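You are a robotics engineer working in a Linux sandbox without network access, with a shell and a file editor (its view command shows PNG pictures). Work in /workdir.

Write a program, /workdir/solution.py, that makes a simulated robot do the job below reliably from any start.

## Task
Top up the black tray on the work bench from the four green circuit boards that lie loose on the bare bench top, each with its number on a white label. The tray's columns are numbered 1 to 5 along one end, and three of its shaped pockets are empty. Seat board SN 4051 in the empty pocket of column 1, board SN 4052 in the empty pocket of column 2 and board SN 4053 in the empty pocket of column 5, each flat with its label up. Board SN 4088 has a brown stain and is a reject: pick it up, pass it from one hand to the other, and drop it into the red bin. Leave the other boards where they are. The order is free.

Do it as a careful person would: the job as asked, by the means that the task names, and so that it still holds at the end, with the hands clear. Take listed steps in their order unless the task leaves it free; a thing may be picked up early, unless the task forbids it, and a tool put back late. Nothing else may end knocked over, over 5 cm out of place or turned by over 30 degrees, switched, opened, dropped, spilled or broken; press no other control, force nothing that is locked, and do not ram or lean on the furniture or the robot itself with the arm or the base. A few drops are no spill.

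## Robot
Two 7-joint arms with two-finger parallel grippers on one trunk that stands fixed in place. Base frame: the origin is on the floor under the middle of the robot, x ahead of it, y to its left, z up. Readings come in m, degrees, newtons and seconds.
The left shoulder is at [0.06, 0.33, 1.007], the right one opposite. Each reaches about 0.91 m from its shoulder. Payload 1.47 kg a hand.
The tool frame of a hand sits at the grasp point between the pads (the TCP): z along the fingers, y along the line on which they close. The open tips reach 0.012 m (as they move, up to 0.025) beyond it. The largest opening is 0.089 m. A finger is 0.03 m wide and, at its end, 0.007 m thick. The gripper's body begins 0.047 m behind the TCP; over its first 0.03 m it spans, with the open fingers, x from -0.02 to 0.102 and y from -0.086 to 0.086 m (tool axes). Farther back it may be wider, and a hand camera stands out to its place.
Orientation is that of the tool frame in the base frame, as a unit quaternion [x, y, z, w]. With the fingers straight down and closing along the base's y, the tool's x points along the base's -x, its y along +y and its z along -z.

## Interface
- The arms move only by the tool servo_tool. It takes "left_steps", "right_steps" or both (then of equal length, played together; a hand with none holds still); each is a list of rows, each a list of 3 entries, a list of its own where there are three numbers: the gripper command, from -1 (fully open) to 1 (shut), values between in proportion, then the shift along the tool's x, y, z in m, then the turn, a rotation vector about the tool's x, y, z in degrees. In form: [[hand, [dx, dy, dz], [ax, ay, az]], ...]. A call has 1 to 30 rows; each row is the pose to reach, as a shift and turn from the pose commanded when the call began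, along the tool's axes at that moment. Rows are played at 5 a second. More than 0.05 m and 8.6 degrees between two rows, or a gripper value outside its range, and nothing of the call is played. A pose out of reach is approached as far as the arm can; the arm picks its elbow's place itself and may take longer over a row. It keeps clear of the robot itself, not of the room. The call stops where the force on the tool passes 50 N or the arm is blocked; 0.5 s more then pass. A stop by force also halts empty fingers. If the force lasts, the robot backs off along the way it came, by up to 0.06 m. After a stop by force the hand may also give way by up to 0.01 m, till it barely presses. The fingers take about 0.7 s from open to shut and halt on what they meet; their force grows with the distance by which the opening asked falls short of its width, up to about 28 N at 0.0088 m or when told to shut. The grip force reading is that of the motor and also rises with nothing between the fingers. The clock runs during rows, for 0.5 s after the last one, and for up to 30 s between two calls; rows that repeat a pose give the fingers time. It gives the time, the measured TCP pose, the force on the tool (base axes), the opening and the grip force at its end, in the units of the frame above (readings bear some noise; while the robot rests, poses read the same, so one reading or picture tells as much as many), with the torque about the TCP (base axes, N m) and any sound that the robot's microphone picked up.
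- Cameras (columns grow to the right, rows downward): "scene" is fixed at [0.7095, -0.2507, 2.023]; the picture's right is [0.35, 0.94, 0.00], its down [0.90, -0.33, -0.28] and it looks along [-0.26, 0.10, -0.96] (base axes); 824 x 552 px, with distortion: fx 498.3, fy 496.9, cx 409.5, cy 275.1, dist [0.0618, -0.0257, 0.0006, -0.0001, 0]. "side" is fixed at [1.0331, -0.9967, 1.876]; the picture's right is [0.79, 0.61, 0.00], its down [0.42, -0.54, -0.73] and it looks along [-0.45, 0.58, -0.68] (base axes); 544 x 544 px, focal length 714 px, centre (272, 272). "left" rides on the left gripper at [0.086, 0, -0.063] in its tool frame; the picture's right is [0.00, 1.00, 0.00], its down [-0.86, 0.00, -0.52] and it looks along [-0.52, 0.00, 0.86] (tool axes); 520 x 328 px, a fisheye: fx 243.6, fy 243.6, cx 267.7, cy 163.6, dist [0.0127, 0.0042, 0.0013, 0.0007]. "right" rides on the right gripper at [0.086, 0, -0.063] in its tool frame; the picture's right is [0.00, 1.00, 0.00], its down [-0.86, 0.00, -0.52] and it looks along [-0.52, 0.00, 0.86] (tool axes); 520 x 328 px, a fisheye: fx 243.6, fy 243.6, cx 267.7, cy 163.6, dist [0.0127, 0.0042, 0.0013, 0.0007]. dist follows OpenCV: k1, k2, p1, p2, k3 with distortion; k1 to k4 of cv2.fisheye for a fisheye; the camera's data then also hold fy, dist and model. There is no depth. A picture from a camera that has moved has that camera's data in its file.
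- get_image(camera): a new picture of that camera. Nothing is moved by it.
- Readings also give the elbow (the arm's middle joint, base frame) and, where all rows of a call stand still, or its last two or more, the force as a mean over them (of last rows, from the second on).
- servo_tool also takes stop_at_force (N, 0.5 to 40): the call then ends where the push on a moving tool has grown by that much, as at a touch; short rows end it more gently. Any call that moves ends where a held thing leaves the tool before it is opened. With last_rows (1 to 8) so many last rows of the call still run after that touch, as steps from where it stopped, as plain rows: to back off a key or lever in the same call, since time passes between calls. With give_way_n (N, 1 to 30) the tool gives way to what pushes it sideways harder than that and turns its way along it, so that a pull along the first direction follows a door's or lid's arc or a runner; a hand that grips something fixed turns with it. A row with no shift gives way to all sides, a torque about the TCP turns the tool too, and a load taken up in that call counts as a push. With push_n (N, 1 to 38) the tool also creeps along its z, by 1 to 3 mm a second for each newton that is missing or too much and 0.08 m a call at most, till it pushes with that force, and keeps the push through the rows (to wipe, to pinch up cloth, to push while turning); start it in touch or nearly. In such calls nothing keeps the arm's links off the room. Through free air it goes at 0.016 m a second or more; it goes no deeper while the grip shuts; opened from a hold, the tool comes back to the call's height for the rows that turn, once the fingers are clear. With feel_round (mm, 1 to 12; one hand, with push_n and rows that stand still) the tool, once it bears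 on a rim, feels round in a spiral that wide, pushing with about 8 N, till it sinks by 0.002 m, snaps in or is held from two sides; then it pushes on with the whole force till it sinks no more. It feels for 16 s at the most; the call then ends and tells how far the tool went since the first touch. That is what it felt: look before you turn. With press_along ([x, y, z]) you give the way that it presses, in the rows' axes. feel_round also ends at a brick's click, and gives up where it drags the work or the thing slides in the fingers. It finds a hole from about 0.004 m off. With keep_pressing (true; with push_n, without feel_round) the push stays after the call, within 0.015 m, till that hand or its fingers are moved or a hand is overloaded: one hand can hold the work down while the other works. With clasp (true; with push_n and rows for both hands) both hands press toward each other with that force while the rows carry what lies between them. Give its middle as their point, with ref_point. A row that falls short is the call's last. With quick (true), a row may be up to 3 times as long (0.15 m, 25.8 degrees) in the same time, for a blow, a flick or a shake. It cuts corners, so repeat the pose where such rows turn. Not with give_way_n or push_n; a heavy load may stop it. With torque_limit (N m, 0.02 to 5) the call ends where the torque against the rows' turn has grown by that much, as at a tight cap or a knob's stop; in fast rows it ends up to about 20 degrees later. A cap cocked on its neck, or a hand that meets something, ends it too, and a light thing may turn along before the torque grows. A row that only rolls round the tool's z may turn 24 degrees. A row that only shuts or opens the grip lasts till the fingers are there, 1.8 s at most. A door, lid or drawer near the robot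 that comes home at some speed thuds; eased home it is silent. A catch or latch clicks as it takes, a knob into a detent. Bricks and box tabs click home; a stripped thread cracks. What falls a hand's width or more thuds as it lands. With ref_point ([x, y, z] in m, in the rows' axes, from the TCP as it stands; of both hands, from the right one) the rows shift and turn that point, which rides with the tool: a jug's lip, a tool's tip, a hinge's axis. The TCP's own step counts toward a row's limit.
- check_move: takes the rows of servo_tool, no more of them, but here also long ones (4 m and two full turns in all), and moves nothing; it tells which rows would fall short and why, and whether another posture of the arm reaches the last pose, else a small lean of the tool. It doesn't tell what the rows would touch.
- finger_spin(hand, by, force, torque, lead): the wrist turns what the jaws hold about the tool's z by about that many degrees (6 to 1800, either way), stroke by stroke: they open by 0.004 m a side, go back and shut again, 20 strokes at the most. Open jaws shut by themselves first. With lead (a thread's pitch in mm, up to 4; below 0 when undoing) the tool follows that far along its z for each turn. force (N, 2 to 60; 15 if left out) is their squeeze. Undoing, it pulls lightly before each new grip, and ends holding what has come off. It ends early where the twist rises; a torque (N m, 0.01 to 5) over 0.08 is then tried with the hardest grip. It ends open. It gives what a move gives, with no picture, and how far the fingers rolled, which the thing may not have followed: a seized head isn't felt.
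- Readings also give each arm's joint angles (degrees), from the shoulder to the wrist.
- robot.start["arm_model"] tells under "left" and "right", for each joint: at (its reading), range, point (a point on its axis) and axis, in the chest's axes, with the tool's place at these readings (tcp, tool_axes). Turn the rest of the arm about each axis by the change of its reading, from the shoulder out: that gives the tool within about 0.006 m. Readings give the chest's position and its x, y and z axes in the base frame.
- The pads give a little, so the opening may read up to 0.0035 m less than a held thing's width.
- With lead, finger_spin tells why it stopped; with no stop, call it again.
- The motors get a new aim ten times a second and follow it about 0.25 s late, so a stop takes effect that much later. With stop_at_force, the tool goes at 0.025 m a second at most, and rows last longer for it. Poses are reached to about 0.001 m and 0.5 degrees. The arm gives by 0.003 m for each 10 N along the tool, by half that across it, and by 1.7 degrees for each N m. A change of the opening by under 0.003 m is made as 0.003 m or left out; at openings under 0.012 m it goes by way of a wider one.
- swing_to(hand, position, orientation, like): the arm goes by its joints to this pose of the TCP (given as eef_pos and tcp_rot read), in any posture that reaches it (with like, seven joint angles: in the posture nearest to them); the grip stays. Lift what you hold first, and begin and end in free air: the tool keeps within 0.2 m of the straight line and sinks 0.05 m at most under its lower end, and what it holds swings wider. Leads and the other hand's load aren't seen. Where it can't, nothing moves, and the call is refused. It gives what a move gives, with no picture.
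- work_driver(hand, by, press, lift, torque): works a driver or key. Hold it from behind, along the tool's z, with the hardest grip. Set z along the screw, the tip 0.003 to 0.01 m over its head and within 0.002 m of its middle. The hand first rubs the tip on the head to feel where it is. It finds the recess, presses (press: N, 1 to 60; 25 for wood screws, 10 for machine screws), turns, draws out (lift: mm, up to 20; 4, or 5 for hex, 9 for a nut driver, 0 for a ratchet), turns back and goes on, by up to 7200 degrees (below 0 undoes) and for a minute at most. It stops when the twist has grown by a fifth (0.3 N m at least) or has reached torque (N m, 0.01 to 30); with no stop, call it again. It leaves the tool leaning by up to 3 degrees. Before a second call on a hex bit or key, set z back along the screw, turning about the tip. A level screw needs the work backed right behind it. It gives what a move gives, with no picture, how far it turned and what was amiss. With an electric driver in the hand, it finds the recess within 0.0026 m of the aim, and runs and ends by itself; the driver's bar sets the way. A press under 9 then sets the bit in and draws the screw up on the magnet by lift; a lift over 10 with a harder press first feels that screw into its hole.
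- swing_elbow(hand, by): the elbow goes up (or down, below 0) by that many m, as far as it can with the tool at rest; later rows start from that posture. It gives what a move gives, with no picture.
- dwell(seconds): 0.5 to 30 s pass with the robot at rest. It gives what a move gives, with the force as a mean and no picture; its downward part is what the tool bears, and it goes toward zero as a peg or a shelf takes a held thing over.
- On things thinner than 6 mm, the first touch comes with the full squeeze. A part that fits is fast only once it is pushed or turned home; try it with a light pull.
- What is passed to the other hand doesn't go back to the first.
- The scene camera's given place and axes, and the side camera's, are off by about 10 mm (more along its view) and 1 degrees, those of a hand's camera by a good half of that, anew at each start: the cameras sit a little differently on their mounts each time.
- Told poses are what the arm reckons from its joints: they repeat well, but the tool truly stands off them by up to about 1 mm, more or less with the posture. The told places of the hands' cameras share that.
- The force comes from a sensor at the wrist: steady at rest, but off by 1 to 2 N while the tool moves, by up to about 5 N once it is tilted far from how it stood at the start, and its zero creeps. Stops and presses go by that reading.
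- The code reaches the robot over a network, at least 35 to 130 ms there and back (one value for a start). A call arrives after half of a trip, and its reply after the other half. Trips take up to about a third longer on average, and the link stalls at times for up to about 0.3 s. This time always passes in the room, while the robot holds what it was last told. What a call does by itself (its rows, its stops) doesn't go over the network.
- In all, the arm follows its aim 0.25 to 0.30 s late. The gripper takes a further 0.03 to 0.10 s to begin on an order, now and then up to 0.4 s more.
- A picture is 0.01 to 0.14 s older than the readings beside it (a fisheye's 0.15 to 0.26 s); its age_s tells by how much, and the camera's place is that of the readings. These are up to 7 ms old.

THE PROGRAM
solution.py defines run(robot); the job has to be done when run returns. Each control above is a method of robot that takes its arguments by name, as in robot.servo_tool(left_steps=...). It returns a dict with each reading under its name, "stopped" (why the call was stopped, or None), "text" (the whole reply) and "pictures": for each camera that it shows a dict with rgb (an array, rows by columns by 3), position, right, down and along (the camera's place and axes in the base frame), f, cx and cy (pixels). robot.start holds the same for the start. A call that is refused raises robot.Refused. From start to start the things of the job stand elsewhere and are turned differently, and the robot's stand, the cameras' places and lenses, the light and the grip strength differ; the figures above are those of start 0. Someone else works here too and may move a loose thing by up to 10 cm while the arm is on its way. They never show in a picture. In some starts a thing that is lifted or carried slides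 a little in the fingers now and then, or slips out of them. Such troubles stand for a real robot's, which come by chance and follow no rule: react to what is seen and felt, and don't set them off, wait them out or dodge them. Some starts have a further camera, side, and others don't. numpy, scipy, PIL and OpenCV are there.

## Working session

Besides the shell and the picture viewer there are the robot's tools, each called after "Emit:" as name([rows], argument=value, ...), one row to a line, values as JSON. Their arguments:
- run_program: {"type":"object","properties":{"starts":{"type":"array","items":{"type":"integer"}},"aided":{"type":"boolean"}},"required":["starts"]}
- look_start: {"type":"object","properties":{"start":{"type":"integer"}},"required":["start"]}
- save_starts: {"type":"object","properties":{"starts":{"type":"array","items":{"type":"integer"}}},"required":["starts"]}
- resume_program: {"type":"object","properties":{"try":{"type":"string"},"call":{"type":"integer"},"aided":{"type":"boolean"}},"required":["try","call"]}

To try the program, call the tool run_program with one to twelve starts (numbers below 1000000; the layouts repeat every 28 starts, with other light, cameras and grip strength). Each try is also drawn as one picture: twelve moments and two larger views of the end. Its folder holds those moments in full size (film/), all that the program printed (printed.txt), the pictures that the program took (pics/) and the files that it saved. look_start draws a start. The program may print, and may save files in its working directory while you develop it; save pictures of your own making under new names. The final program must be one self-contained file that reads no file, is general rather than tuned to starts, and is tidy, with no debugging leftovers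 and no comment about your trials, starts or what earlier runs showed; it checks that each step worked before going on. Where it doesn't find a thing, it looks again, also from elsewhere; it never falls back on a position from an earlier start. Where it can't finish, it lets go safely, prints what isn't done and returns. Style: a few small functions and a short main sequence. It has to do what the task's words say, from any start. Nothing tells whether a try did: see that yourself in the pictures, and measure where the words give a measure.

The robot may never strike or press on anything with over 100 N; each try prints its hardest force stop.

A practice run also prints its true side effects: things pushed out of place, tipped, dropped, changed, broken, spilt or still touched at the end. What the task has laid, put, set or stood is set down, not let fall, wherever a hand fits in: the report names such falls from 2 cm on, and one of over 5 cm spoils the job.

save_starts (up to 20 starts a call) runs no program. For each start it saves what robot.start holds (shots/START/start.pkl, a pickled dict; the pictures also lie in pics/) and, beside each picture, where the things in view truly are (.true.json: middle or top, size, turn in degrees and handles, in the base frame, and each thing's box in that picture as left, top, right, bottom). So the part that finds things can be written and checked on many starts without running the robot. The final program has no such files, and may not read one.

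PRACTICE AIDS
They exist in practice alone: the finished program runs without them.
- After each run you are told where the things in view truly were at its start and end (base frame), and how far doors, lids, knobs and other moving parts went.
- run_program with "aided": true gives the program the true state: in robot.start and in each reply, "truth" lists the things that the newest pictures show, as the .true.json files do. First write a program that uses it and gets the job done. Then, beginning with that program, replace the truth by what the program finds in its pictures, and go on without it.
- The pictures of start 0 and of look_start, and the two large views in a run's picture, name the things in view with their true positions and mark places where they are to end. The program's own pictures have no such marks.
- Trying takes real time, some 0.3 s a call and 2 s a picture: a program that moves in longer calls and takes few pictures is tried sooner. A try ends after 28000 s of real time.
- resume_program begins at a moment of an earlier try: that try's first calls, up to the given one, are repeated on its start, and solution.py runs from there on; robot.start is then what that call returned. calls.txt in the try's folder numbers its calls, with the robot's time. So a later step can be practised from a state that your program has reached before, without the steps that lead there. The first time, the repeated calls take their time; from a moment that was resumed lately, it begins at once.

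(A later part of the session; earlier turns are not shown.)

Emit:
run_program(starts=[359,360,361,362,363,364,365,366,367,368,369,370])

```text
start 359: the program ran to its end; ended at 456 s after 245 calls; force stops 0; side effects: none; picture: runs/032_start359/film.png
truly, at the start (base frame, m): circuit board middle [0.47, 0.4, 0.887], turned 122.0 degrees; rework bin middle [0.515, -0.405, 0.91], turned 177.0 degrees; circuit board middle [0.644, 0.266, 0.887], turned -169.0 degrees; station tray pocket B1 top [0.66, 0.071, 0.911], turned -90.0 degrees; circuit board middle [0.54, 0.22, 0.887], turned -110.0 degrees; station tray pocket B2 top [0.66, -0.003, 0.911], turned -90.0 degrees; circuit board middle [0.796, -0.408, 0.887], turned 24.0 degrees; station tray pocket A5 top [0.548, -0.223, 0.911], turned -90.0 degrees; circuit board middle [0.548, 0.071, 0.918], turned -90.0 degrees; circuit board middle [0.548, -0.002, 0.918], turned -91.0 degrees; circuit board middle [0.548, -0.149, 0.918], turned -90.0 degrees; circuit board middle [0.548, -0.076, 0.918], turned -91.0 degrees; circuit board middle [0.66, -0.149, 0.918], turned -90.0 degrees; circuit board middle [0.66, -0.077, 0.918], turned -90.0 degrees; circuit board middle [0.66, -0.223, 0.918], turned -89.0 degrees; tester power switch middle [0.747, 0.21, 0.966], turned to 0.0 degrees (shut 0.0, open 90.0)
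truly, at the end (base frame, m): circuit board middle [0.489, -0.394, 0.891], turned -93.0 degrees; rework bin middle [0.515, -0.405, 0.91], turned 177.0 degrees; circuit board middle [0.659, 0.07, 0.918], turned -91.0 degrees; station tray pocket B1 top [0.66, 0.071, 0.911], turned -90.0 degrees; circuit board middle [0.66, -0.003, 0.918], turned -90.0 degrees; station tray pocket B2 top [0.66, -0.003, 0.911], turned -90.0 degrees; circuit board middle [0.549, -0.223, 0.918], turned -90.0 degrees; station tray pocket A5 top [0.548, -0.223, 0.911], turned -90.0 degrees
truly, parts that move: tester power switch turns from 0 (shut) to 90 (open) degrees: 0 at the start, 0 to 0 on the way, 0 at the end; green start button slides from 0 (shut) to 4 (open) mm: -0 at the start, -0 to -0 on the way, -0 at the end; white near button slides from 0 (shut) to 4 (open) mm: -0 at the start, -0 to -0 on the way, -0 at the end; black far button slides from 0 (shut) to 4 (open) mm: -0 at the start, -0 to -0 on the way, -0 at the end; drive switch turns from 0 (shut) to 90 (open) degrees: 0 at the start, 0 to 0 on the way, 0 at the end; clamp switch turns from 0 (shut) to 90 (open) degrees: 0 at the start, 0 to 0 on the way, 0 at the end; red stop button slides from 0 (shut) to 7 (open) mm: 0 at the start, 0 to 0 on the way, 0 at the end; yellow read button slides from 0 (shut) to 4 (open) mm: -0 at the start, -0 to -0 on the way, -0 at the end
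Setback: the board is not where it was expected

start 360: the program ran to its end; ended at 358 s after 197 calls; force stops 0; side effects: none; picture: runs/032_start360/film.png
truly, at the start (base frame, m): circuit board middle [0.446, 0.47, 0.887], turned 122.0 degrees; rework bin middle [0.445, -0.403, 0.91], turned 24.0 degrees; circuit board middle [0.574, 0.373, 0.887], turned 124.0 degrees; station tray pocket B1 top [0.61, 0.096, 0.914], turned -90.0 degrees; circuit board middle [0.514, 0.214, 0.887], turned 99.0 degrees; station tray pocket B2 top [0.61, 0.023, 0.913], turned -90.0 degrees; circuit board middle [0.739, -0.427, 0.887], turned 110.0 degrees; station tray pocket A5 top [0.498, -0.198, 0.911], turned -90.0 degrees; circuit board middle [0.498, -0.124, 0.919], turned -90.0 degrees; circuit board middle [0.498, -0.05, 0.919], turned -91.0 degrees; circuit board middle [0.498, 0.023, 0.92], turned -91.0 degrees; circuit board middle [0.498, 0.096, 0.92], turned -90.0 degrees; circuit board middle [0.61, -0.123, 0.919], turned -90.0 degrees; circuit board middle [0.61, -0.051, 0.919], turned -90.0 degrees; circuit board middle [0.61, -0.197, 0.918], turned -89.0 degrees; station tray middle [0.66, -0.051, 0.919], turned -90.0 degrees
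truly, at the end (base frame, m): circuit board middle [0.418, -0.411, 0.891], turned -63.0 degrees; rework bin middle [0.445, -0.403, 0.91], turned 24.0 degrees; circuit board middle [0.61, 0.095, 0.92], turned -90.0 degrees; station tray pocket B1 top [0.61, 0.096, 0.914], turned -90.0 degrees; circuit board middle [0.611, 0.023, 0.92], turned -90.0 degrees; station tray pocket B2 top [0.61, 0.023, 0.913], turned -90.0 degrees; circuit board middle [0.498, -0.198, 0.918], turned -90.0 degrees; station tray pocket A5 top [0.498, -0.198, 0.911], turned -90.0 degrees
truly, parts that move: green start button slides from 0 (shut) to 4 (open) mm: -0 at the start, -0 to -0 on the way, -0 at the end; white near button slides from 0 (shut) to 4 (open) mm: -0 at the start, -0 to -0 on the way, -0 at the end; drive switch turns from 0 (shut) to 90 (open) degrees: 0 at the start, 0 to 0 on the way, 0 at the end; black far button slides from 0 (shut) to 4 (open) mm: -0 at the start, -0 to -0 on the way, -0 at the end; clamp switch turns from 0 (shut) to 90 (open) degrees: 0 at the start, 0 to 0 on the way, 0 at the end; red stop button slides from 0 (shut) to 7 (open) mm: 0 at the start, 0 to 0 on the way, 0 at the end; tester power switch turns from 0 (shut) to 90 (open) degrees: 0 at the start, 0 to 0 on the way, 0 at the end; yellow read button slides from 0 (shut) to 4 (open) mm: -0 at the start, -0 to -0 on the way, -0 at the end

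start 361: the program ran to its end; ended at 398 s after 216 calls; force stops 0; side effects: none; picture: runs/032_start361/film.png
truly, at the start (base frame, m): circuit board middle [0.632, 0.438, 0.887], turned 11.0 degrees; rework bin middle [0.508, -0.486, 0.91], turned -171.0 degrees; circuit board middle [0.519, 0.171, 0.887], turned -128.0 degrees; station tray pocket B1 top [0.61, 0.041, 0.914], turned -90.0 degrees; circuit board middle [0.417, 0.172, 0.887], turned 1.0 degrees; station tray pocket B2 top [0.61, -0.033, 0.913], turned -90.0 degrees; circuit board middle [0.671, -0.523, 0.887], turned -83.0 degrees; station tray pocket A5 top [0.498, -0.253, 0.911], turned -90.0 degrees; circuit board middle [0.498, 0.041, 0.92], turned -90.0 degrees; circuit board middle [0.498, -0.033, 0.92], turned -91.0 degrees; circuit board middle [0.498, -0.179, 0.919], turned -90.0 degrees; circuit board middle [0.498, -0.106, 0.919], turned -91.0 degrees; tester power switch middle [0.697, 0.16, 0.966], turned to 0.0 degrees (shut 0.0, open 90.0); circuit board middle [0.61, -0.179, 0.919], turned -90.0 degrees; circuit board middle [0.61, -0.107, 0.919], turned -90.0 degrees; circuit board middle [0.611, -0.253, 0.918], turned -89.0 degrees
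truly, at the end (base frame, m): circuit board middle [0.482, -0.48, 0.891], turned -76.0 degrees; rework bin middle [0.508, -0.486, 0.91], turned -171.0 degrees; circuit board middle [0.611, 0.041, 0.92], turned -90.0 degrees; station tray pocket B1 top [0.61, 0.041, 0.914], turned -90.0 degrees; circuit board middle [0.61, -0.033, 0.92], turned -90.0 degrees; station tray pocket B2 top [0.61, -0.033, 0.913], turned -90.0 degrees; circuit board middle [0.5, -0.254, 0.918], turned -91.0 degrees; station tray pocket A5 top [0.498, -0.253, 0.911], turned -90.0 degrees
truly, parts that move: tester power switch turns from 0 (shut) to 90 (open) degrees: 0 at the start, 0 to 0 on the way, 0 at the end; green start button slides from 0 (shut) to 4 (open) mm: -0 at the start, -0 to -0 on the way, -0 at the end; white near button slides from 0 (shut) to 4 (open) mm: -0 at the start, -0 to -0 on the way, -0 at the end; drive switch turns from 0 (shut) to 90 (open) degrees: 0 at the start, 0 to 0 on the way, 0 at the end; black far button slides from 0 (shut) to 4 (open) mm: -0 at the start, -0 to -0 on the way, -0 at the end; clamp switch turns from 0 (shut) to 90 (open) degrees: 0 at the start, 0 to 0 on the way, 0 at the end; red stop button slides from 0 (shut) to 7 (open) mm: 0 at the start, 0 to 0 on the way, 0 at the end; yellow read button slides from 0 (shut) to 4 (open) mm: -0 at the start, -0 to -0 on the way, -0 at the end
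Setback: the board is not where it was expected

start 362: the program ran to its end; ended at 344 s after 192 calls; force stops 0; side effects: none; picture: runs/032_start362/film.png
truly, at the start (base frame, m): circuit board middle [0.491, 0.499, 0.887], turned 31.0 degrees; rework bin middle [0.46, -0.399, 0.91], turned 180.0 degrees; circuit board middle [0.563, 0.287, 0.887], turned -167.0 degrees; station tray pocket B1 top [0.61, 0.048, 0.911], turned -90.0 degrees; circuit board middle [0.446, 0.276, 0.887], turned -41.0 degrees; station tray pocket B2 top [0.61, -0.026, 0.911], turned -90.0 degrees; circuit board middle [0.774, -0.467, 0.887], turned 101.0 degrees; station tray pocket A5 top [0.498, -0.246, 0.911], turned -90.0 degrees; circuit board middle [0.498, -0.172, 0.918], turned -90.0 degrees; circuit board middle [0.498, -0.099, 0.918], turned -91.0 degrees; circuit board middle [0.498, -0.025, 0.918], turned -91.0 degrees; circuit board middle [0.498, 0.048, 0.918], turned -90.0 degrees; circuit board middle [0.61, -0.172, 0.918], turned -90.0 degrees; circuit board middle [0.61, -0.1, 0.918], turned -90.0 degrees; circuit board middle [0.61, -0.246, 0.918], turned -89.0 degrees; station tray middle [0.66, -0.099, 0.917], turned -90.0 degrees
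truly, at the end (base frame, m): circuit board middle [0.434, -0.389, 0.891], turned -92.0 degrees; rework bin middle [0.46, -0.399, 0.91], turned 180.0 degrees; circuit board middle [0.61, 0.049, 0.918], turned -90.0 degrees; station tray pocket B1 top [0.61, 0.048, 0.911], turned -90.0 degrees; circuit board middle [0.61, -0.026, 0.918], turned -90.0 degrees; station tray pocket B2 top [0.61, -0.026, 0.911], turned -90.0 degrees; circuit board middle [0.498, -0.247, 0.918], turned -90.0 degrees; station tray pocket A5 top [0.498, -0.246, 0.911], turned -90.0 degrees
truly, parts that move: green start button slides from 0 (shut) to 4 (open) mm: -0 at the start, -0 to -0 on the way, -0 at the end; white near button slides from 0 (shut) to 4 (open) mm: -0 at the start, -0 to -0 on the way, -0 at the end; black far button slides from 0 (shut) to 4 (open) mm: -0 at the start, -0 to -0 on the way, -0 at the end; drive switch turns from 0 (shut) to 90 (open) degrees: 0 at the start, 0 to 0 on the way, 0 at the end; clamp switch turns from 0 (shut) to 90 (open) degrees: 0 at the start, 0 to 0 on the way, 0 at the end; red stop button slides from 0 (shut) to 7 (open) mm: 0 at the start, 0 to 0 on the way, 0 at the end; red air valve turns from 0 (shut) to 90 (open) degrees: 0 at the start, 0 to 0 on the way, 0 at the end; tester power switch turns from 0 (shut) to 90 (open) degrees: 0 at the start, 0 to 0 on the way, 0 at the end

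start 363: the program ran to its end; ended at 560 s after 294 calls; force stops 0; side effects: none; picture: runs/032_start363/film.png
truly, at the start (base frame, m): circuit board middle [0.471, 0.398, 0.887], turned 115.0 degrees; rework bin middle [0.495, -0.458, 0.91], turned -177.0 degrees; circuit board middle [0.623, 0.242, 0.887], turned 161.0 degrees; station tray pocket B1 top [0.66, -0.017, 0.911], turned -90.0 degrees; circuit board middle [0.488, 0.27, 0.887], turned 15.0 degrees; station tray pocket B2 top [0.66, -0.091, 0.911], turned -90.0 degrees; circuit board middle [0.83, -0.504, 0.887], turned -104.0 degrees; station tray pocket A5 top [0.548, -0.311, 0.911], turned -90.0 degrees; circuit board middle [0.548, -0.237, 0.918], turned -90.0 degrees; circuit board middle [0.548, -0.164, 0.918], turned -91.0 degrees; circuit board middle [0.548, -0.09, 0.918], turned -91.0 degrees; circuit board middle [0.548, -0.017, 0.918], turned -90.0 degrees; circuit board middle [0.66, -0.237, 0.918], turned -90.0 degrees; circuit board middle [0.66, -0.165, 0.918], turned -90.0 degrees; circuit board middle [0.66, -0.311, 0.918], turned -89.0 degrees
truly, at the end (base frame, m): circuit board middle [0.47, -0.454, 0.891], turned -77.0 degrees; rework bin middle [0.494, -0.458, 0.91], turned -177.0 degrees; circuit board middle [0.661, -0.018, 0.918], turned -90.0 degrees; station tray pocket B1 top [0.66, -0.017, 0.911], turned -90.0 degrees; circuit board middle [0.66, -0.091, 0.918], turned -90.0 degrees; station tray pocket B2 top [0.66, -0.091, 0.911], turned -90.0 degrees; circuit board middle [0.549, -0.311, 0.918], turned -89.0 degrees; station tray pocket A5 top [0.548, -0.311, 0.911], turned -90.0 degrees
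truly, parts that move: green start button slides from 0 (shut) to 4 (open) mm: -0 at the start, -0 to -0 on the way, -0 at the end; white near button slides from 0 (shut) to 4 (open) mm: -0 at the start, -0 to -0 on the way, -0 at the end; black far button slides from 0 (shut) to 4 (open) mm: -0 at the start, -0 to -0 on the way, -0 at the end; red stop button slides from 0 (shut) to 7 (open) mm: 0 at the start, 0 to 0 on the way, 0 at the end; drive switch turns from 0 (shut) to 90 (open) degrees: 0 at the start, 0 to 0 on the way, 0 at the end; clamp switch turns from 0 (shut) to 90 (open) degrees: 0 at the start, 0 to 0 on the way, 0 at the end; tester power switch turns from 0 (shut) to 90 (open) degrees: 0 at the start, 0 to 0 on the way, 0 at the end; tester lid turns from 0 (shut) to 100 (open) degrees: 100 at the start, 100 to 100 on the way, 100 at the end
Setback: the board is not where it was expected

start 364: the program ran to its end; ended at 568 s after 314 calls; force stops 0; side effects: none; picture: runs/032_start364/film.png
truly, at the start (base frame, m): circuit board middle [0.469, 0.354, 0.887], turned 158.0 degrees; rework bin middle [0.46, -0.452, 0.91], turned 180.0 degrees; circuit board middle [0.533, 0.225, 0.887], turned -175.0 degrees; station tray pocket B1 top [0.61, -0.005, 0.911], turned -90.0 degrees; circuit board middle [0.43, 0.122, 0.887], turned 83.0 degrees; station tray pocket B2 top [0.61, -0.079, 0.911], turned -90.0 degrees; circuit board middle [0.742, -0.493, 0.887], turned -159.0 degrees; station tray pocket A5 top [0.498, -0.299, 0.911], turned -90.0 degrees; circuit board middle [0.498, -0.225, 0.918], turned -90.0 degrees; circuit board middle [0.498, -0.152, 0.918], turned -91.0 degrees; circuit board middle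 [0.498, -0.078, 0.918], turned -91.0 degrees; circuit board middle [0.498, -0.005, 0.918], turned -90.0 degrees; circuit board middle [0.61, -0.225, 0.918], turned -90.0 degrees; circuit board middle [0.61, -0.299, 0.918], turned -89.0 degrees; circuit board middle [0.61, -0.153, 0.918], turned -90.0 degrees
truly, at the end (base frame, m): circuit board middle [0.436, -0.451, 0.891], turned -76.0 degrees; rework bin middle [0.459, -0.452, 0.91], turned 180.0 degrees; circuit board middle [0.61, -0.006, 0.918], turned -91.0 degrees; station tray pocket B1 top [0.61, -0.005, 0.911], turned -90.0 degrees; circuit board middle [0.611, -0.08, 0.918], turned -90.0 degrees; station tray pocket B2 top [0.61, -0.079, 0.911], turned -90.0 degrees; circuit board middle [0.497, -0.3, 0.918], turned -90.0 degrees; station tray pocket A5 top [0.498, -0.299, 0.911], turned -90.0 degrees
truly, parts that move: green start button slides from 0 (shut) to 4 (open) mm: -0 at the start, -0 to -0 on the way, -0 at the end; tester power switch turns from 0 (shut) to 90 (open) degrees: 0 at the start, 0 to 0 on the way, 0 at the end; white near button slides from 0 (shut) to 4 (open) mm: -0 at the start, -0 to -0 on the way, -0 at the end; black far button slides from 0 (shut) to 4 (open) mm: -0 at the start, -0 to -0 on the way, -0 at the end; red stop button slides from 0 (shut) to 7 (open) mm: 0 at the start, 0 to 0 on the way, 0 at the end; drive switch turns from 0 (shut) to 90 (open) degrees: 0 at the start, 0 to 0 on the way, 0 at the end; clamp switch turns from 0 (shut) to 90 (open) degrees: 0 at the start, 0 to 0 on the way, 0 at the end; red air valve turns from 0 (shut) to 90 (open) degrees: 0 at the start, 0 to 0 on the way, 0 at the end
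Setback: the board slipped out of the right hand
Setback: the board slipped out of the right hand
Setback: the board slipped out of the right hand

start 365: the program ran to its end; ended at 440 s after 239 calls; force stops 0; side effects: none; picture: runs/032_start365/film.png
truly, at the start (base frame, m): circuit board middle [0.404, 0.585, 0.887], turned -14.0 degrees; rework bin middle [0.443, -0.363, 0.91], turned 91.0 degrees; circuit board middle [0.585, 0.224, 0.887], turned -157.0 degrees; station tray pocket B1 top [0.631, 0.087, 0.911], turned -90.0 degrees; circuit board middle [0.615, 0.356, 0.887], turned -34.0 degrees; station tray pocket B2 top [0.631, 0.013, 0.911], turned -90.0 degrees; circuit board middle [0.74, -0.466, 0.887], turned -95.0 degrees; station tray pocket A5 top [0.519, -0.207, 0.911], turned -90.0 degrees; circuit board middle [0.519, -0.133, 0.918], turned -90.0 degrees; circuit board middle [0.519, -0.06, 0.918], turned -91.0 degrees; circuit board middle [0.519, 0.014, 0.918], turned -91.0 degrees; circuit board middle [0.519, 0.087, 0.918], turned -90.0 degrees; circuit board middle [0.631, -0.133, 0.918], turned -90.0 degrees; circuit board middle [0.631, -0.207, 0.918], turned -89.0 degrees; circuit board middle [0.631, -0.061, 0.918], turned -90.0 degrees; station tray middle [0.681, -0.06, 0.917], turned -90.0 degrees
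truly, at the end (base frame, m): circuit board middle [0.44, -0.389, 0.891], turned 13.0 degrees; rework bin middle [0.443, -0.364, 0.91], turned 91.0 degrees; circuit board middle [0.632, 0.086, 0.918], turned -90.0 degrees; station tray pocket B1 top [0.631, 0.087, 0.911], turned -90.0 degrees; circuit board middle [0.631, 0.013, 0.918], turned -90.0 degrees; station tray pocket B2 top [0.631, 0.013, 0.911], turned -90.0 degrees; circuit board middle [0.519, -0.207, 0.918], turned -90.0 degrees; station tray pocket A5 top [0.519, -0.207, 0.911], turned -90.0 degrees
truly, parts that move: white near button slides from 0 (shut) to 4 (open) mm: -0 at the start, -0 to -0 on the way, -0 at the end; black far button slides from 0 (shut) to 4 (open) mm: -0 at the start, -0 to -0 on the way, -0 at the end; drive switch turns from 0 (shut) to 90 (open) degrees: 0 at the start, 0 to 0 on the way, 0 at the end; clamp switch turns from 0 (shut) to 90 (open) degrees: 0 at the start, 0 to 0 on the way, 0 at the end; red stop button slides from 0 (shut) to 7 (open) mm: 0 at the start, 0 to 0 on the way, 0 at the end; green start button slides from 0 (shut) to 4 (open) mm: -0 at the start, -0 to -0 on the way, -0 at the end; tester power switch turns from 0 (shut) to 90 (open) degrees: 0 at the start, 0 to 0 on the way, 0 at the end; red air valve turns from 0 (shut) to 90 (open) degrees: 0 at the start, 0 to 0 on the way, 0 at the end

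start 366: the program ran to its end; ended at 372 s after 202 calls; force stops 0; side effects: none; picture: runs/032_start366/film.png
truly, at the start (base frame, m): circuit board middle [0.585, 0.378, 0.887], turned 35.0 degrees; rework bin middle [0.46, -0.395, 0.91], turned 180.0 degrees; circuit board middle [0.564, 0.246, 0.887], turned 156.0 degrees; station tray pocket B1 top [0.61, 0.052, 0.911], turned -90.0 degrees; circuit board middle [0.429, 0.388, 0.887], turned -29.0 degrees; station tray pocket B2 top [0.61, -0.022, 0.911], turned -90.0 degrees; circuit board middle [0.792, -0.492, 0.887], turned 144.0 degrees; station tray pocket A5 top [0.498, -0.242, 0.911], turned -90.0 degrees; circuit board middle [0.498, -0.168, 0.918], turned -90.0 degrees; circuit board middle [0.498, -0.095, 0.918], turned -91.0 degrees; circuit board middle [0.498, -0.021, 0.918], turned -91.0 degrees; circuit board middle [0.498, 0.052, 0.918], turned -90.0 degrees; circuit board middle [0.61, -0.168, 0.918], turned -90.0 degrees; circuit board middle [0.61, -0.242, 0.918], turned -89.0 degrees; circuit board middle [0.61, -0.096, 0.918], turned -90.0 degrees; station tray middle [0.66, -0.095, 0.917], turned -90.0 degrees
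truly, at the end (base frame, m): circuit board middle [0.443, -0.399, 0.891], turned -92.0 degrees; rework bin middle [0.46, -0.395, 0.91], turned 180.0 degrees; circuit board middle [0.61, 0.051, 0.918], turned -91.0 degrees; station tray pocket B1 top [0.61, 0.052, 0.911], turned -90.0 degrees; circuit board middle [0.612, -0.022, 0.918], turned -91.0 degrees; station tray pocket B2 top [0.61, -0.022, 0.911], turned -90.0 degrees; circuit board middle [0.499, -0.244, 0.918], turned -91.0 degrees; station tray pocket A5 top [0.498, -0.242, 0.911], turned -90.0 degrees
truly, parts that move: green start button slides from 0 (shut) to 4 (open) mm: -0 at the start, -0 to -0 on the way, -0 at the end; white near button slides from 0 (shut) to 4 (open) mm: -0 at the start, -0 to -0 on the way, -0 at the end; black far button slides from 0 (shut) to 4 (open) mm: -0 at the start, -0 to -0 on the way, -0 at the end; drive switch turns from 0 (shut) to 90 (open) degrees: 0 at the start, 0 to 0 on the way, 0 at the end; clamp switch turns from 0 (shut) to 90 (open) degrees: 0 at the start, 0 to 0 on the way, 0 at the end; red stop button slides from 0 (shut) to 7 (open) mm: 0 at the start, 0 to 0 on the way, 0 at the end; tester power switch turns from 0 (shut) to 90 (open) degrees: 0 at the start, 0 to 0 on the way, 0 at the end; red air valve turns from 0 (shut) to 90 (open) degrees: 0 at the start, 0 to 0 on the way, 0 at the end

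start 367: the program ran to its end; ended at 433 s after 236 calls; force stops 0; side effects: none; picture: runs/032_start367/film.png
truly, at the start (base frame, m): circuit board middle [0.486, 0.56, 0.887], turned 73.0 degrees; rework bin middle [0.46, -0.402, 0.91], turned -122.0 degrees; circuit board middle [0.577, 0.366, 0.887], turned 98.0 degrees; station tray pocket B1 top [0.61, 0.082, 0.911], turned -90.0 degrees; circuit board middle [0.586, 0.23, 0.887], turned -129.0 degrees; station tray pocket B2 top [0.61, 0.008, 0.911], turned -90.0 degrees; circuit board middle [0.669, -0.43, 0.887], turned 5.0 degrees; station tray pocket A5 top [0.498, -0.212, 0.911], turned -90.0 degrees; circuit board middle [0.498, -0.138, 0.918], turned -90.0 degrees; circuit board middle [0.498, -0.065, 0.918], turned -91.0 degrees; circuit board middle [0.498, 0.082, 0.918], turned -90.0 degrees; circuit board middle [0.498, 0.009, 0.918], turned -91.0 degrees; circuit board middle [0.61, -0.138, 0.918], turned -90.0 degrees; circuit board middle [0.61, -0.066, 0.918], turned -90.0 degrees; circuit board middle [0.61, -0.212, 0.918], turned -89.0 degrees; station tray middle [0.66, -0.065, 0.917], turned -90.0 degrees
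truly, at the end (base frame, m): circuit board middle [0.448, -0.422, 0.891], turned -24.0 degrees; rework bin middle [0.46, -0.402, 0.91], turned -122.0 degrees; circuit board middle [0.61, 0.081, 0.918], turned -90.0 degrees; station tray pocket B1 top [0.61, 0.082, 0.911], turned -90.0 degrees; circuit board middle [0.61, 0.008, 0.918], turned -90.0 degrees; station tray pocket B2 top [0.61, 0.008, 0.911], turned -90.0 degrees; circuit board middle [0.498, -0.211, 0.918], turned -90.0 degrees; station tray pocket A5 top [0.498, -0.212, 0.911], turned -90.0 degrees
truly, parts that move: white near button slides from 0 (shut) to 4 (open) mm: -0 at the start, -0 to -0 on the way, -0 at the end; drive switch turns from 0 (shut) to 90 (open) degrees: 0 at the start, 0 to 0 on the way, 0 at the end; black far button slides from 0 (shut) to 4 (open) mm: -0 at the start, -0 to -0 on the way, -0 at the end; clamp switch turns from 0 (shut) to 90 (open) degrees: 0 at the start, 0 to 0 on the way, 0 at the end; red stop button slides from 0 (shut) to 7 (open) mm: 0 at the start, 0 to 0 on the way, 0 at the end; green start button slides from 0 (shut) to 4 (open) mm: -0 at the start, -0 to -0 on the way, -0 at the end; tester power switch turns from 0 (shut) to 90 (open) degrees: 0 at the start, 0 to 0 on the way, 0 at the end; yellow read button slides from 0 (shut) to 4 (open) mm: -0 at the start, -0 to -0 on the way, -0 at the end
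Setback: the board is not where it was expected

start 368: the program ran to its end; ended at 365 s after 196 calls; force stops 0; side effects: none; picture: runs/032_start368/film.png
truly, at the start (base frame, m): circuit board middle [0.59, 0.502, 0.887], turned 115.0 degrees; rework bin middle [0.51, -0.407, 0.91], turned -180.0 degrees; circuit board middle [0.618, 0.39, 0.887], turned -75.0 degrees; station tray pocket B1 top [0.66, 0.04, 0.911], turned -90.0 degrees; circuit board middle [0.569, 0.179, 0.887], turned -52.0 degrees; station tray pocket B2 top [0.66, -0.033, 0.911], turned -90.0 degrees; circuit board middle [0.704, -0.391, 0.887], turned 24.0 degrees; station tray pocket A5 top [0.548, -0.254, 0.911], turned -90.0 degrees; circuit board middle [0.548, -0.18, 0.918], turned -90.0 degrees; circuit board middle [0.548, -0.107, 0.918], turned -91.0 degrees; circuit board middle [0.548, 0.041, 0.918], turned -90.0 degrees; circuit board middle [0.548, -0.033, 0.918], turned -91.0 degrees; circuit board middle [0.66, -0.18, 0.918], turned -90.0 degrees; circuit board middle [0.66, -0.108, 0.918], turned -90.0 degrees; circuit board middle [0.661, -0.253, 0.918], turned -89.0 degrees
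truly, at the end (base frame, m): circuit board middle [0.483, -0.406, 0.891], turned -80.0 degrees; rework bin middle [0.51, -0.407, 0.91], turned 180.0 degrees; circuit board middle [0.661, 0.04, 0.918], turned -90.0 degrees; station tray pocket B1 top [0.66, 0.04, 0.911], turned -90.0 degrees; circuit board middle [0.661, -0.033, 0.918], turned -90.0 degrees; station tray pocket B2 top [0.66, -0.033, 0.911], turned -90.0 degrees; circuit board middle [0.548, -0.254, 0.918], turned -89.0 degrees; station tray pocket A5 top [0.548, -0.254, 0.911], turned -90.0 degrees
truly, parts that move: white near button slides from 0 (shut) to 4 (open) mm: -0 at the start, -0 to -0 on the way, -0 at the end; black far button slides from 0 (shut) to 4 (open) mm: -0 at the start, -0 to -0 on the way, -0 at the end; drive switch turns from 0 (shut) to 90 (open) degrees: 0 at the start, 0 to 0 on the way, 0 at the end; clamp switch turns from 0 (shut) to 90 (open) degrees: 0 at the start, 0 to 0 on the way, 0 at the end; red stop button slides from 0 (shut) to 7 (open) mm: 0 at the start, 0 to 0 on the way, 0 at the end; green start button slides from 0 (shut) to 4 (open) mm: -0 at the start, -0 to -0 on the way, -0 at the end; tester power switch turns from 0 (shut) to 90 (open) degrees: 0 at the start, 0 to 0 on the way, 0 at the end; test probes slides from 0 (shut) to 3 (open) mm: -0 at the start, -0 to -0 on the way, -0 at the end

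start 369: the program ran to its end; ended at 460 s after 235 calls; force stops 0; side effects: none; picture: runs/032_start369/film.png
truly, at the start (base frame, m): circuit board middle [0.44, 0.235, 0.887], turned -170.0 degrees; rework bin middle [0.39, -0.448, 0.91], turned 14.0 degrees; circuit board middle [0.47, 0.356, 0.887], turned 84.0 degrees; station tray pocket B1 top [0.564, -0.001, 0.911], turned -89.0 degrees; circuit board middle [0.548, 0.167, 0.887], turned -49.0 degrees; station tray pocket B2 top [0.565, -0.075, 0.911], turned -89.0 degrees; circuit board middle [0.708, -0.459, 0.887], turned 35.0 degrees; station tray pocket A5 top [0.455, -0.297, 0.911], turned -89.0 degrees; circuit board middle [0.454, -0.222, 0.918], turned -89.0 degrees; circuit board middle [0.453, -0.149, 0.918], turned -90.0 degrees; circuit board middle [0.452, -0.075, 0.918], turned -90.0 degrees; circuit board middle [0.452, -0.002, 0.918], turned -89.0 degrees; circuit board middle [0.566, -0.221, 0.918], turned -90.0 degrees; circuit board middle [0.567, -0.295, 0.918], turned -89.0 degrees; circuit board middle [0.566, -0.149, 0.918], turned -89.0 degrees
truly, at the end (base frame, m): circuit board middle [0.363, -0.459, 0.891], turned -78.0 degrees; rework bin middle [0.39, -0.448, 0.91], turned 14.0 degrees; circuit board middle [0.565, -0.001, 0.918], turned -90.0 degrees; station tray pocket B1 top [0.564, -0.001, 0.911], turned -89.0 degrees; circuit board middle [0.566, -0.075, 0.918], turned -90.0 degrees; station tray pocket B2 top [0.565, -0.075, 0.911], turned -89.0 degrees; circuit board middle [0.456, -0.299, 0.918], turned -90.0 degrees; station tray pocket A5 top [0.455, -0.297, 0.911], turned -89.0 degrees; black far button middle [0.394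, -0.63, 0.904], slid to -0.0 (shut 0.0, open 0.004); white near button middle [0.394, -0.58, 0.904], slid to -0.0 (shut 0.0, open 0.004); red stop button middle [0.405, -0.745, 0.918], slid to 0.0 (shut 0.0, open 0.007)
truly, parts that move: white near button slides from 0 (shut) to 4 (open) mm: -0 at the start, -0 to -0 on the way, -0 at the end; black far button slides from 0 (shut) to 4 (open) mm: -0 at the start, -0 to -0 on the way, -0 at the end; red stop button slides from 0 (shut) to 7 (open) mm: 0 at the start, 0 to 0 on the way, 0 at the end; drive switch turns from 0 (shut) to 90 (open) degrees: 0 at the start, 0 to 0 on the way, 0 at the end; clamp switch turns from 0 (shut) to 90 (open) degrees: 0 at the start, 0 to 0 on the way, 0 at the end; green start button slides from 0 (shut) to 4 (open) mm: -0 at the start, -0 to -0 on the way, -0 at the end; tester power switch turns from 0 (shut) to 90 (open) degrees: 0 at the start, 0 to 0 on the way, 0 at the end; test probes slides from 0 (shut) to 3 (open) mm: -0 at the start, -0 to -0 on the way, -0 at the end

start 370: the program ran to its end; ended at 594 s after 316 calls; force stops 0; side effects: none; picture: runs/032_start370/film.png
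truly, at the start (base frame, m): circuit board middle [0.44, 0.111, 0.887], turned 11.0 degrees; rework bin middle [0.46, -0.485, 0.91], turned 180.0 degrees; circuit board middle [0.536, 0.264, 0.887], turned -96.0 degrees; station tray pocket B1 top [0.61, -0.038, 0.911], turned -90.0 degrees; circuit board middle [0.584, 0.164, 0.887], turned 138.0 degrees; station tray pocket B2 top [0.61, -0.112, 0.911], turned -90.0 degrees; circuit board middle [0.685, -0.571, 0.887], turned 167.0 degrees; station tray pocket A5 top [0.498, -0.332, 0.911], turned -90.0 degrees; circuit board middle [0.498, -0.038, 0.918], turned -90.0 degrees; circuit board middle [0.498, -0.258, 0.918], turned -90.0 degrees; circuit board middle [0.498, -0.185, 0.918], turned -91.0 degrees; circuit board middle [0.498, -0.111, 0.918], turned -91.0 degrees; circuit board middle [0.61, -0.258, 0.918], turned -90.0 degrees; circuit board middle [0.61, -0.186, 0.918], turned -90.0 degrees; circuit board middle [0.61, -0.332, 0.918], turned -89.0 degrees; station tray middle [0.66, -0.185, 0.917], turned -90.0 degrees
truly, at the end (base frame, m): circuit board middle [0.448, -0.485, 0.891], turned -87.0 degrees; rework bin middle [0.46, -0.485, 0.91], turned 180.0 degrees; circuit board middle [0.61, -0.038, 0.918], turned -90.0 degrees; station tray pocket B1 top [0.61, -0.038, 0.911], turned -90.0 degrees; circuit board middle [0.61, -0.112, 0.918], turned -90.0 degrees; station tray pocket B2 top [0.61, -0.112, 0.911], turned -90.0 degrees; circuit board middle [0.498, -0.333, 0.918], turned -90.0 degrees; station tray pocket A5 top [0.498, -0.332, 0.911], turned -90.0 degrees
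truly, parts that move: green start button slides from 0 (shut) to 4 (open) mm: -0 at the start, -0 to -0 on the way, -0 at the end; white near button slides from 0 (shut) to 4 (open) mm: -0 at the start, -0 to -0 on the way, -0 at the end; black far button slides from 0 (shut) to 4 (open) mm: -0 at the start, -0 to -0 on the way, -0 at the end; red stop button slides from 0 (shut) to 7 (open) mm: 0 at the start, 0 to 0 on the way, 0 at the end; drive switch turns from 0 (shut) to 90 (open) degrees: 0 at the start, 0 to 0 on the way, 0 at the end; clamp switch turns from 0 (shut) to 90 (open) degrees: 0 at the start, 0 to 0 on the way, 0 at the end; tester power switch turns from 0 (shut) to 90 (open) degrees: 0 at the start, 0 to 0 on the way, 0 at the end; test probes slides from 0 (shut) to 3 (open) mm: -0 at the start, -0 to -0 on the way, -0 at the end
Setback: the board slipped out of the right hand
Setback: the board is not where it was expected
Setback: the board slipped out of the left hand
```

View /workdir/runs/032_start364/film.png

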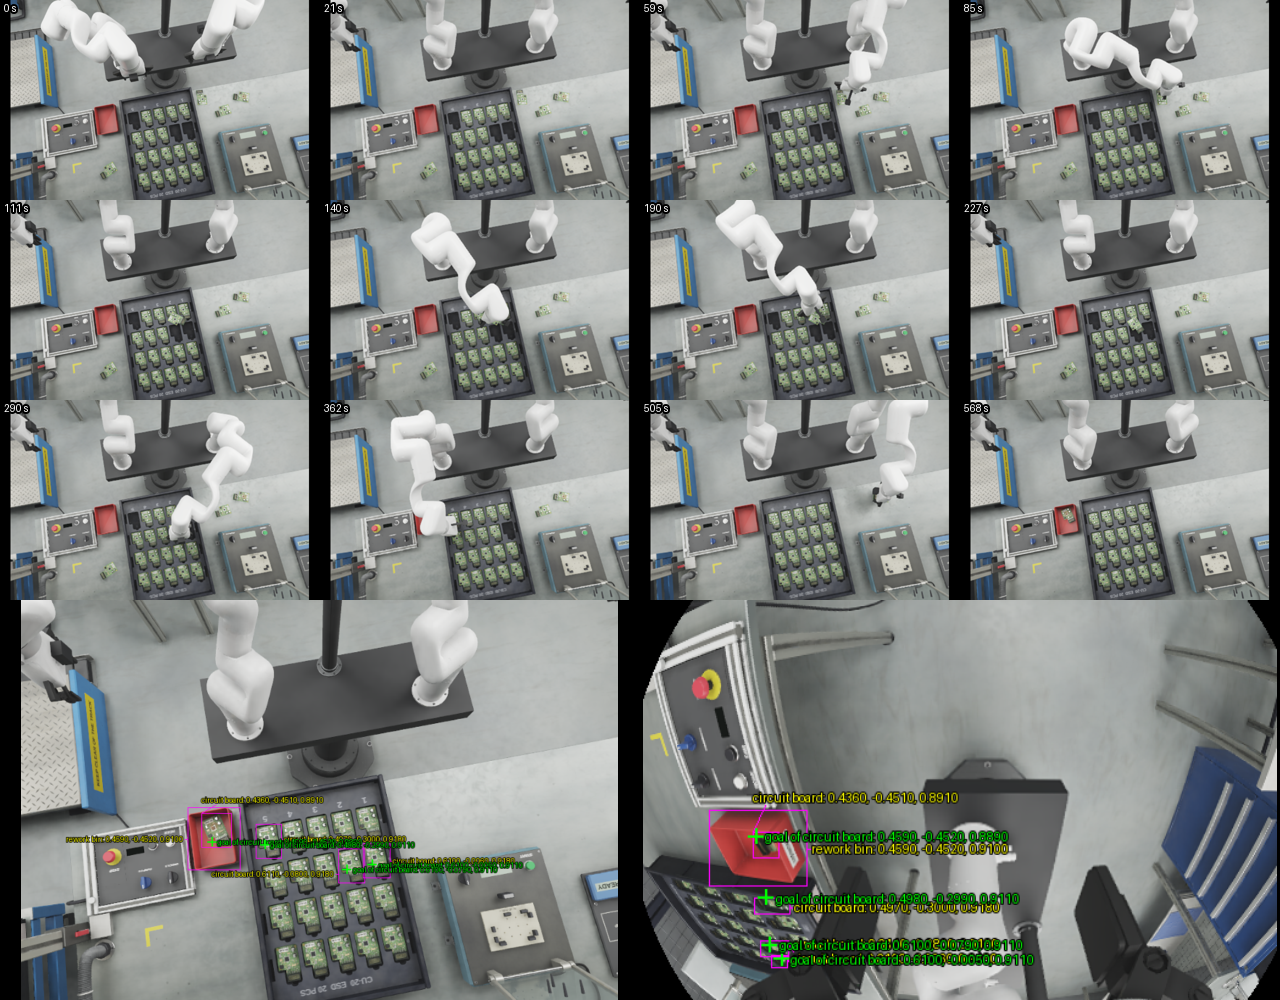

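View /workdir/runs/032_start370/film.png

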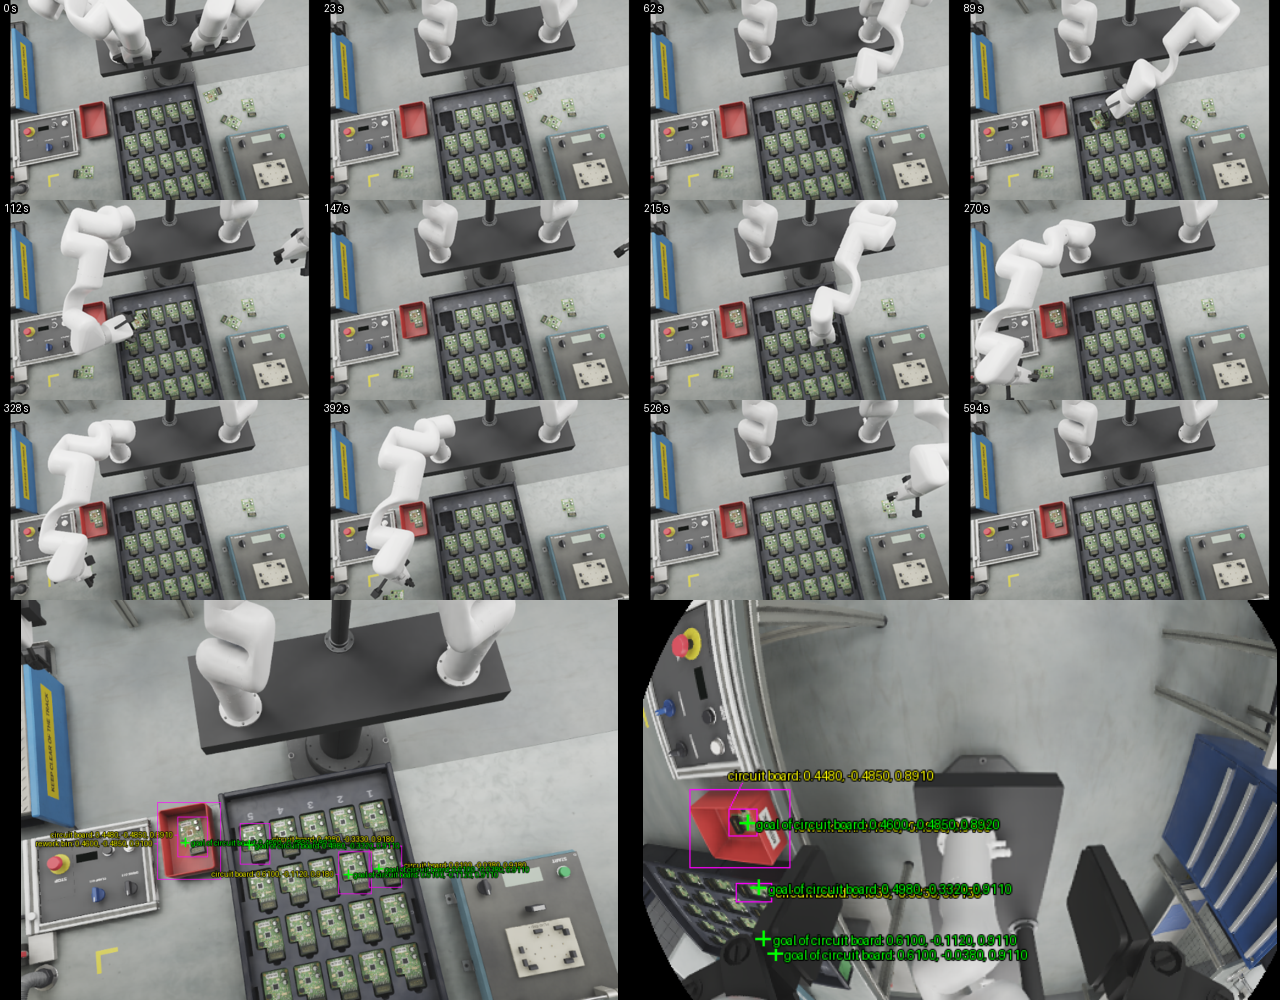

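```bash
cd /workdir && ls runs/032_start364 && head -30 runs/032_start364/calls.txt && cat runs/032_start364/printed.txt && cmp solution.py dev/final.py && echo same
```

```text
calls.txt
film
film.png
pics
printed.txt
solution.py
1 0.2 s check_move
2 5.4 s servo_tool
3 5.5 s check_move
4 10.6 s servo_tool
5 10.7 s get_image
6 10.9 s check_move
7 16.1 s servo_tool
8 16.1 s check_move
9 21.3 s servo_tool
10 21.3 s get_image
11 21.5 s get_image
12 25.4 s check_move
13 28.6 s servo_tool
14 28.6 s check_move
15 31.6 s servo_tool
16 32.5 s servo_tool
17 32.6 s get_image
18 38.3 s check_move
19 41.7 s servo_tool
20 41.7 s check_move
21 44.7 s servo_tool
22 44.8 s check_move
23 48.0 s servo_tool
24 48.0 s check_move
25 51.2 s servo_tool
26 51.2 s get_image
27 54.3 s check_move
28 55.7 s servo_tool
29 58.8 s servo_tool
30 62.0 s servo_tool
Setback: the board slipped out of the right hand
Setback: the board slipped out of the right hand
Setback: the board slipped out of the right hand
same
```

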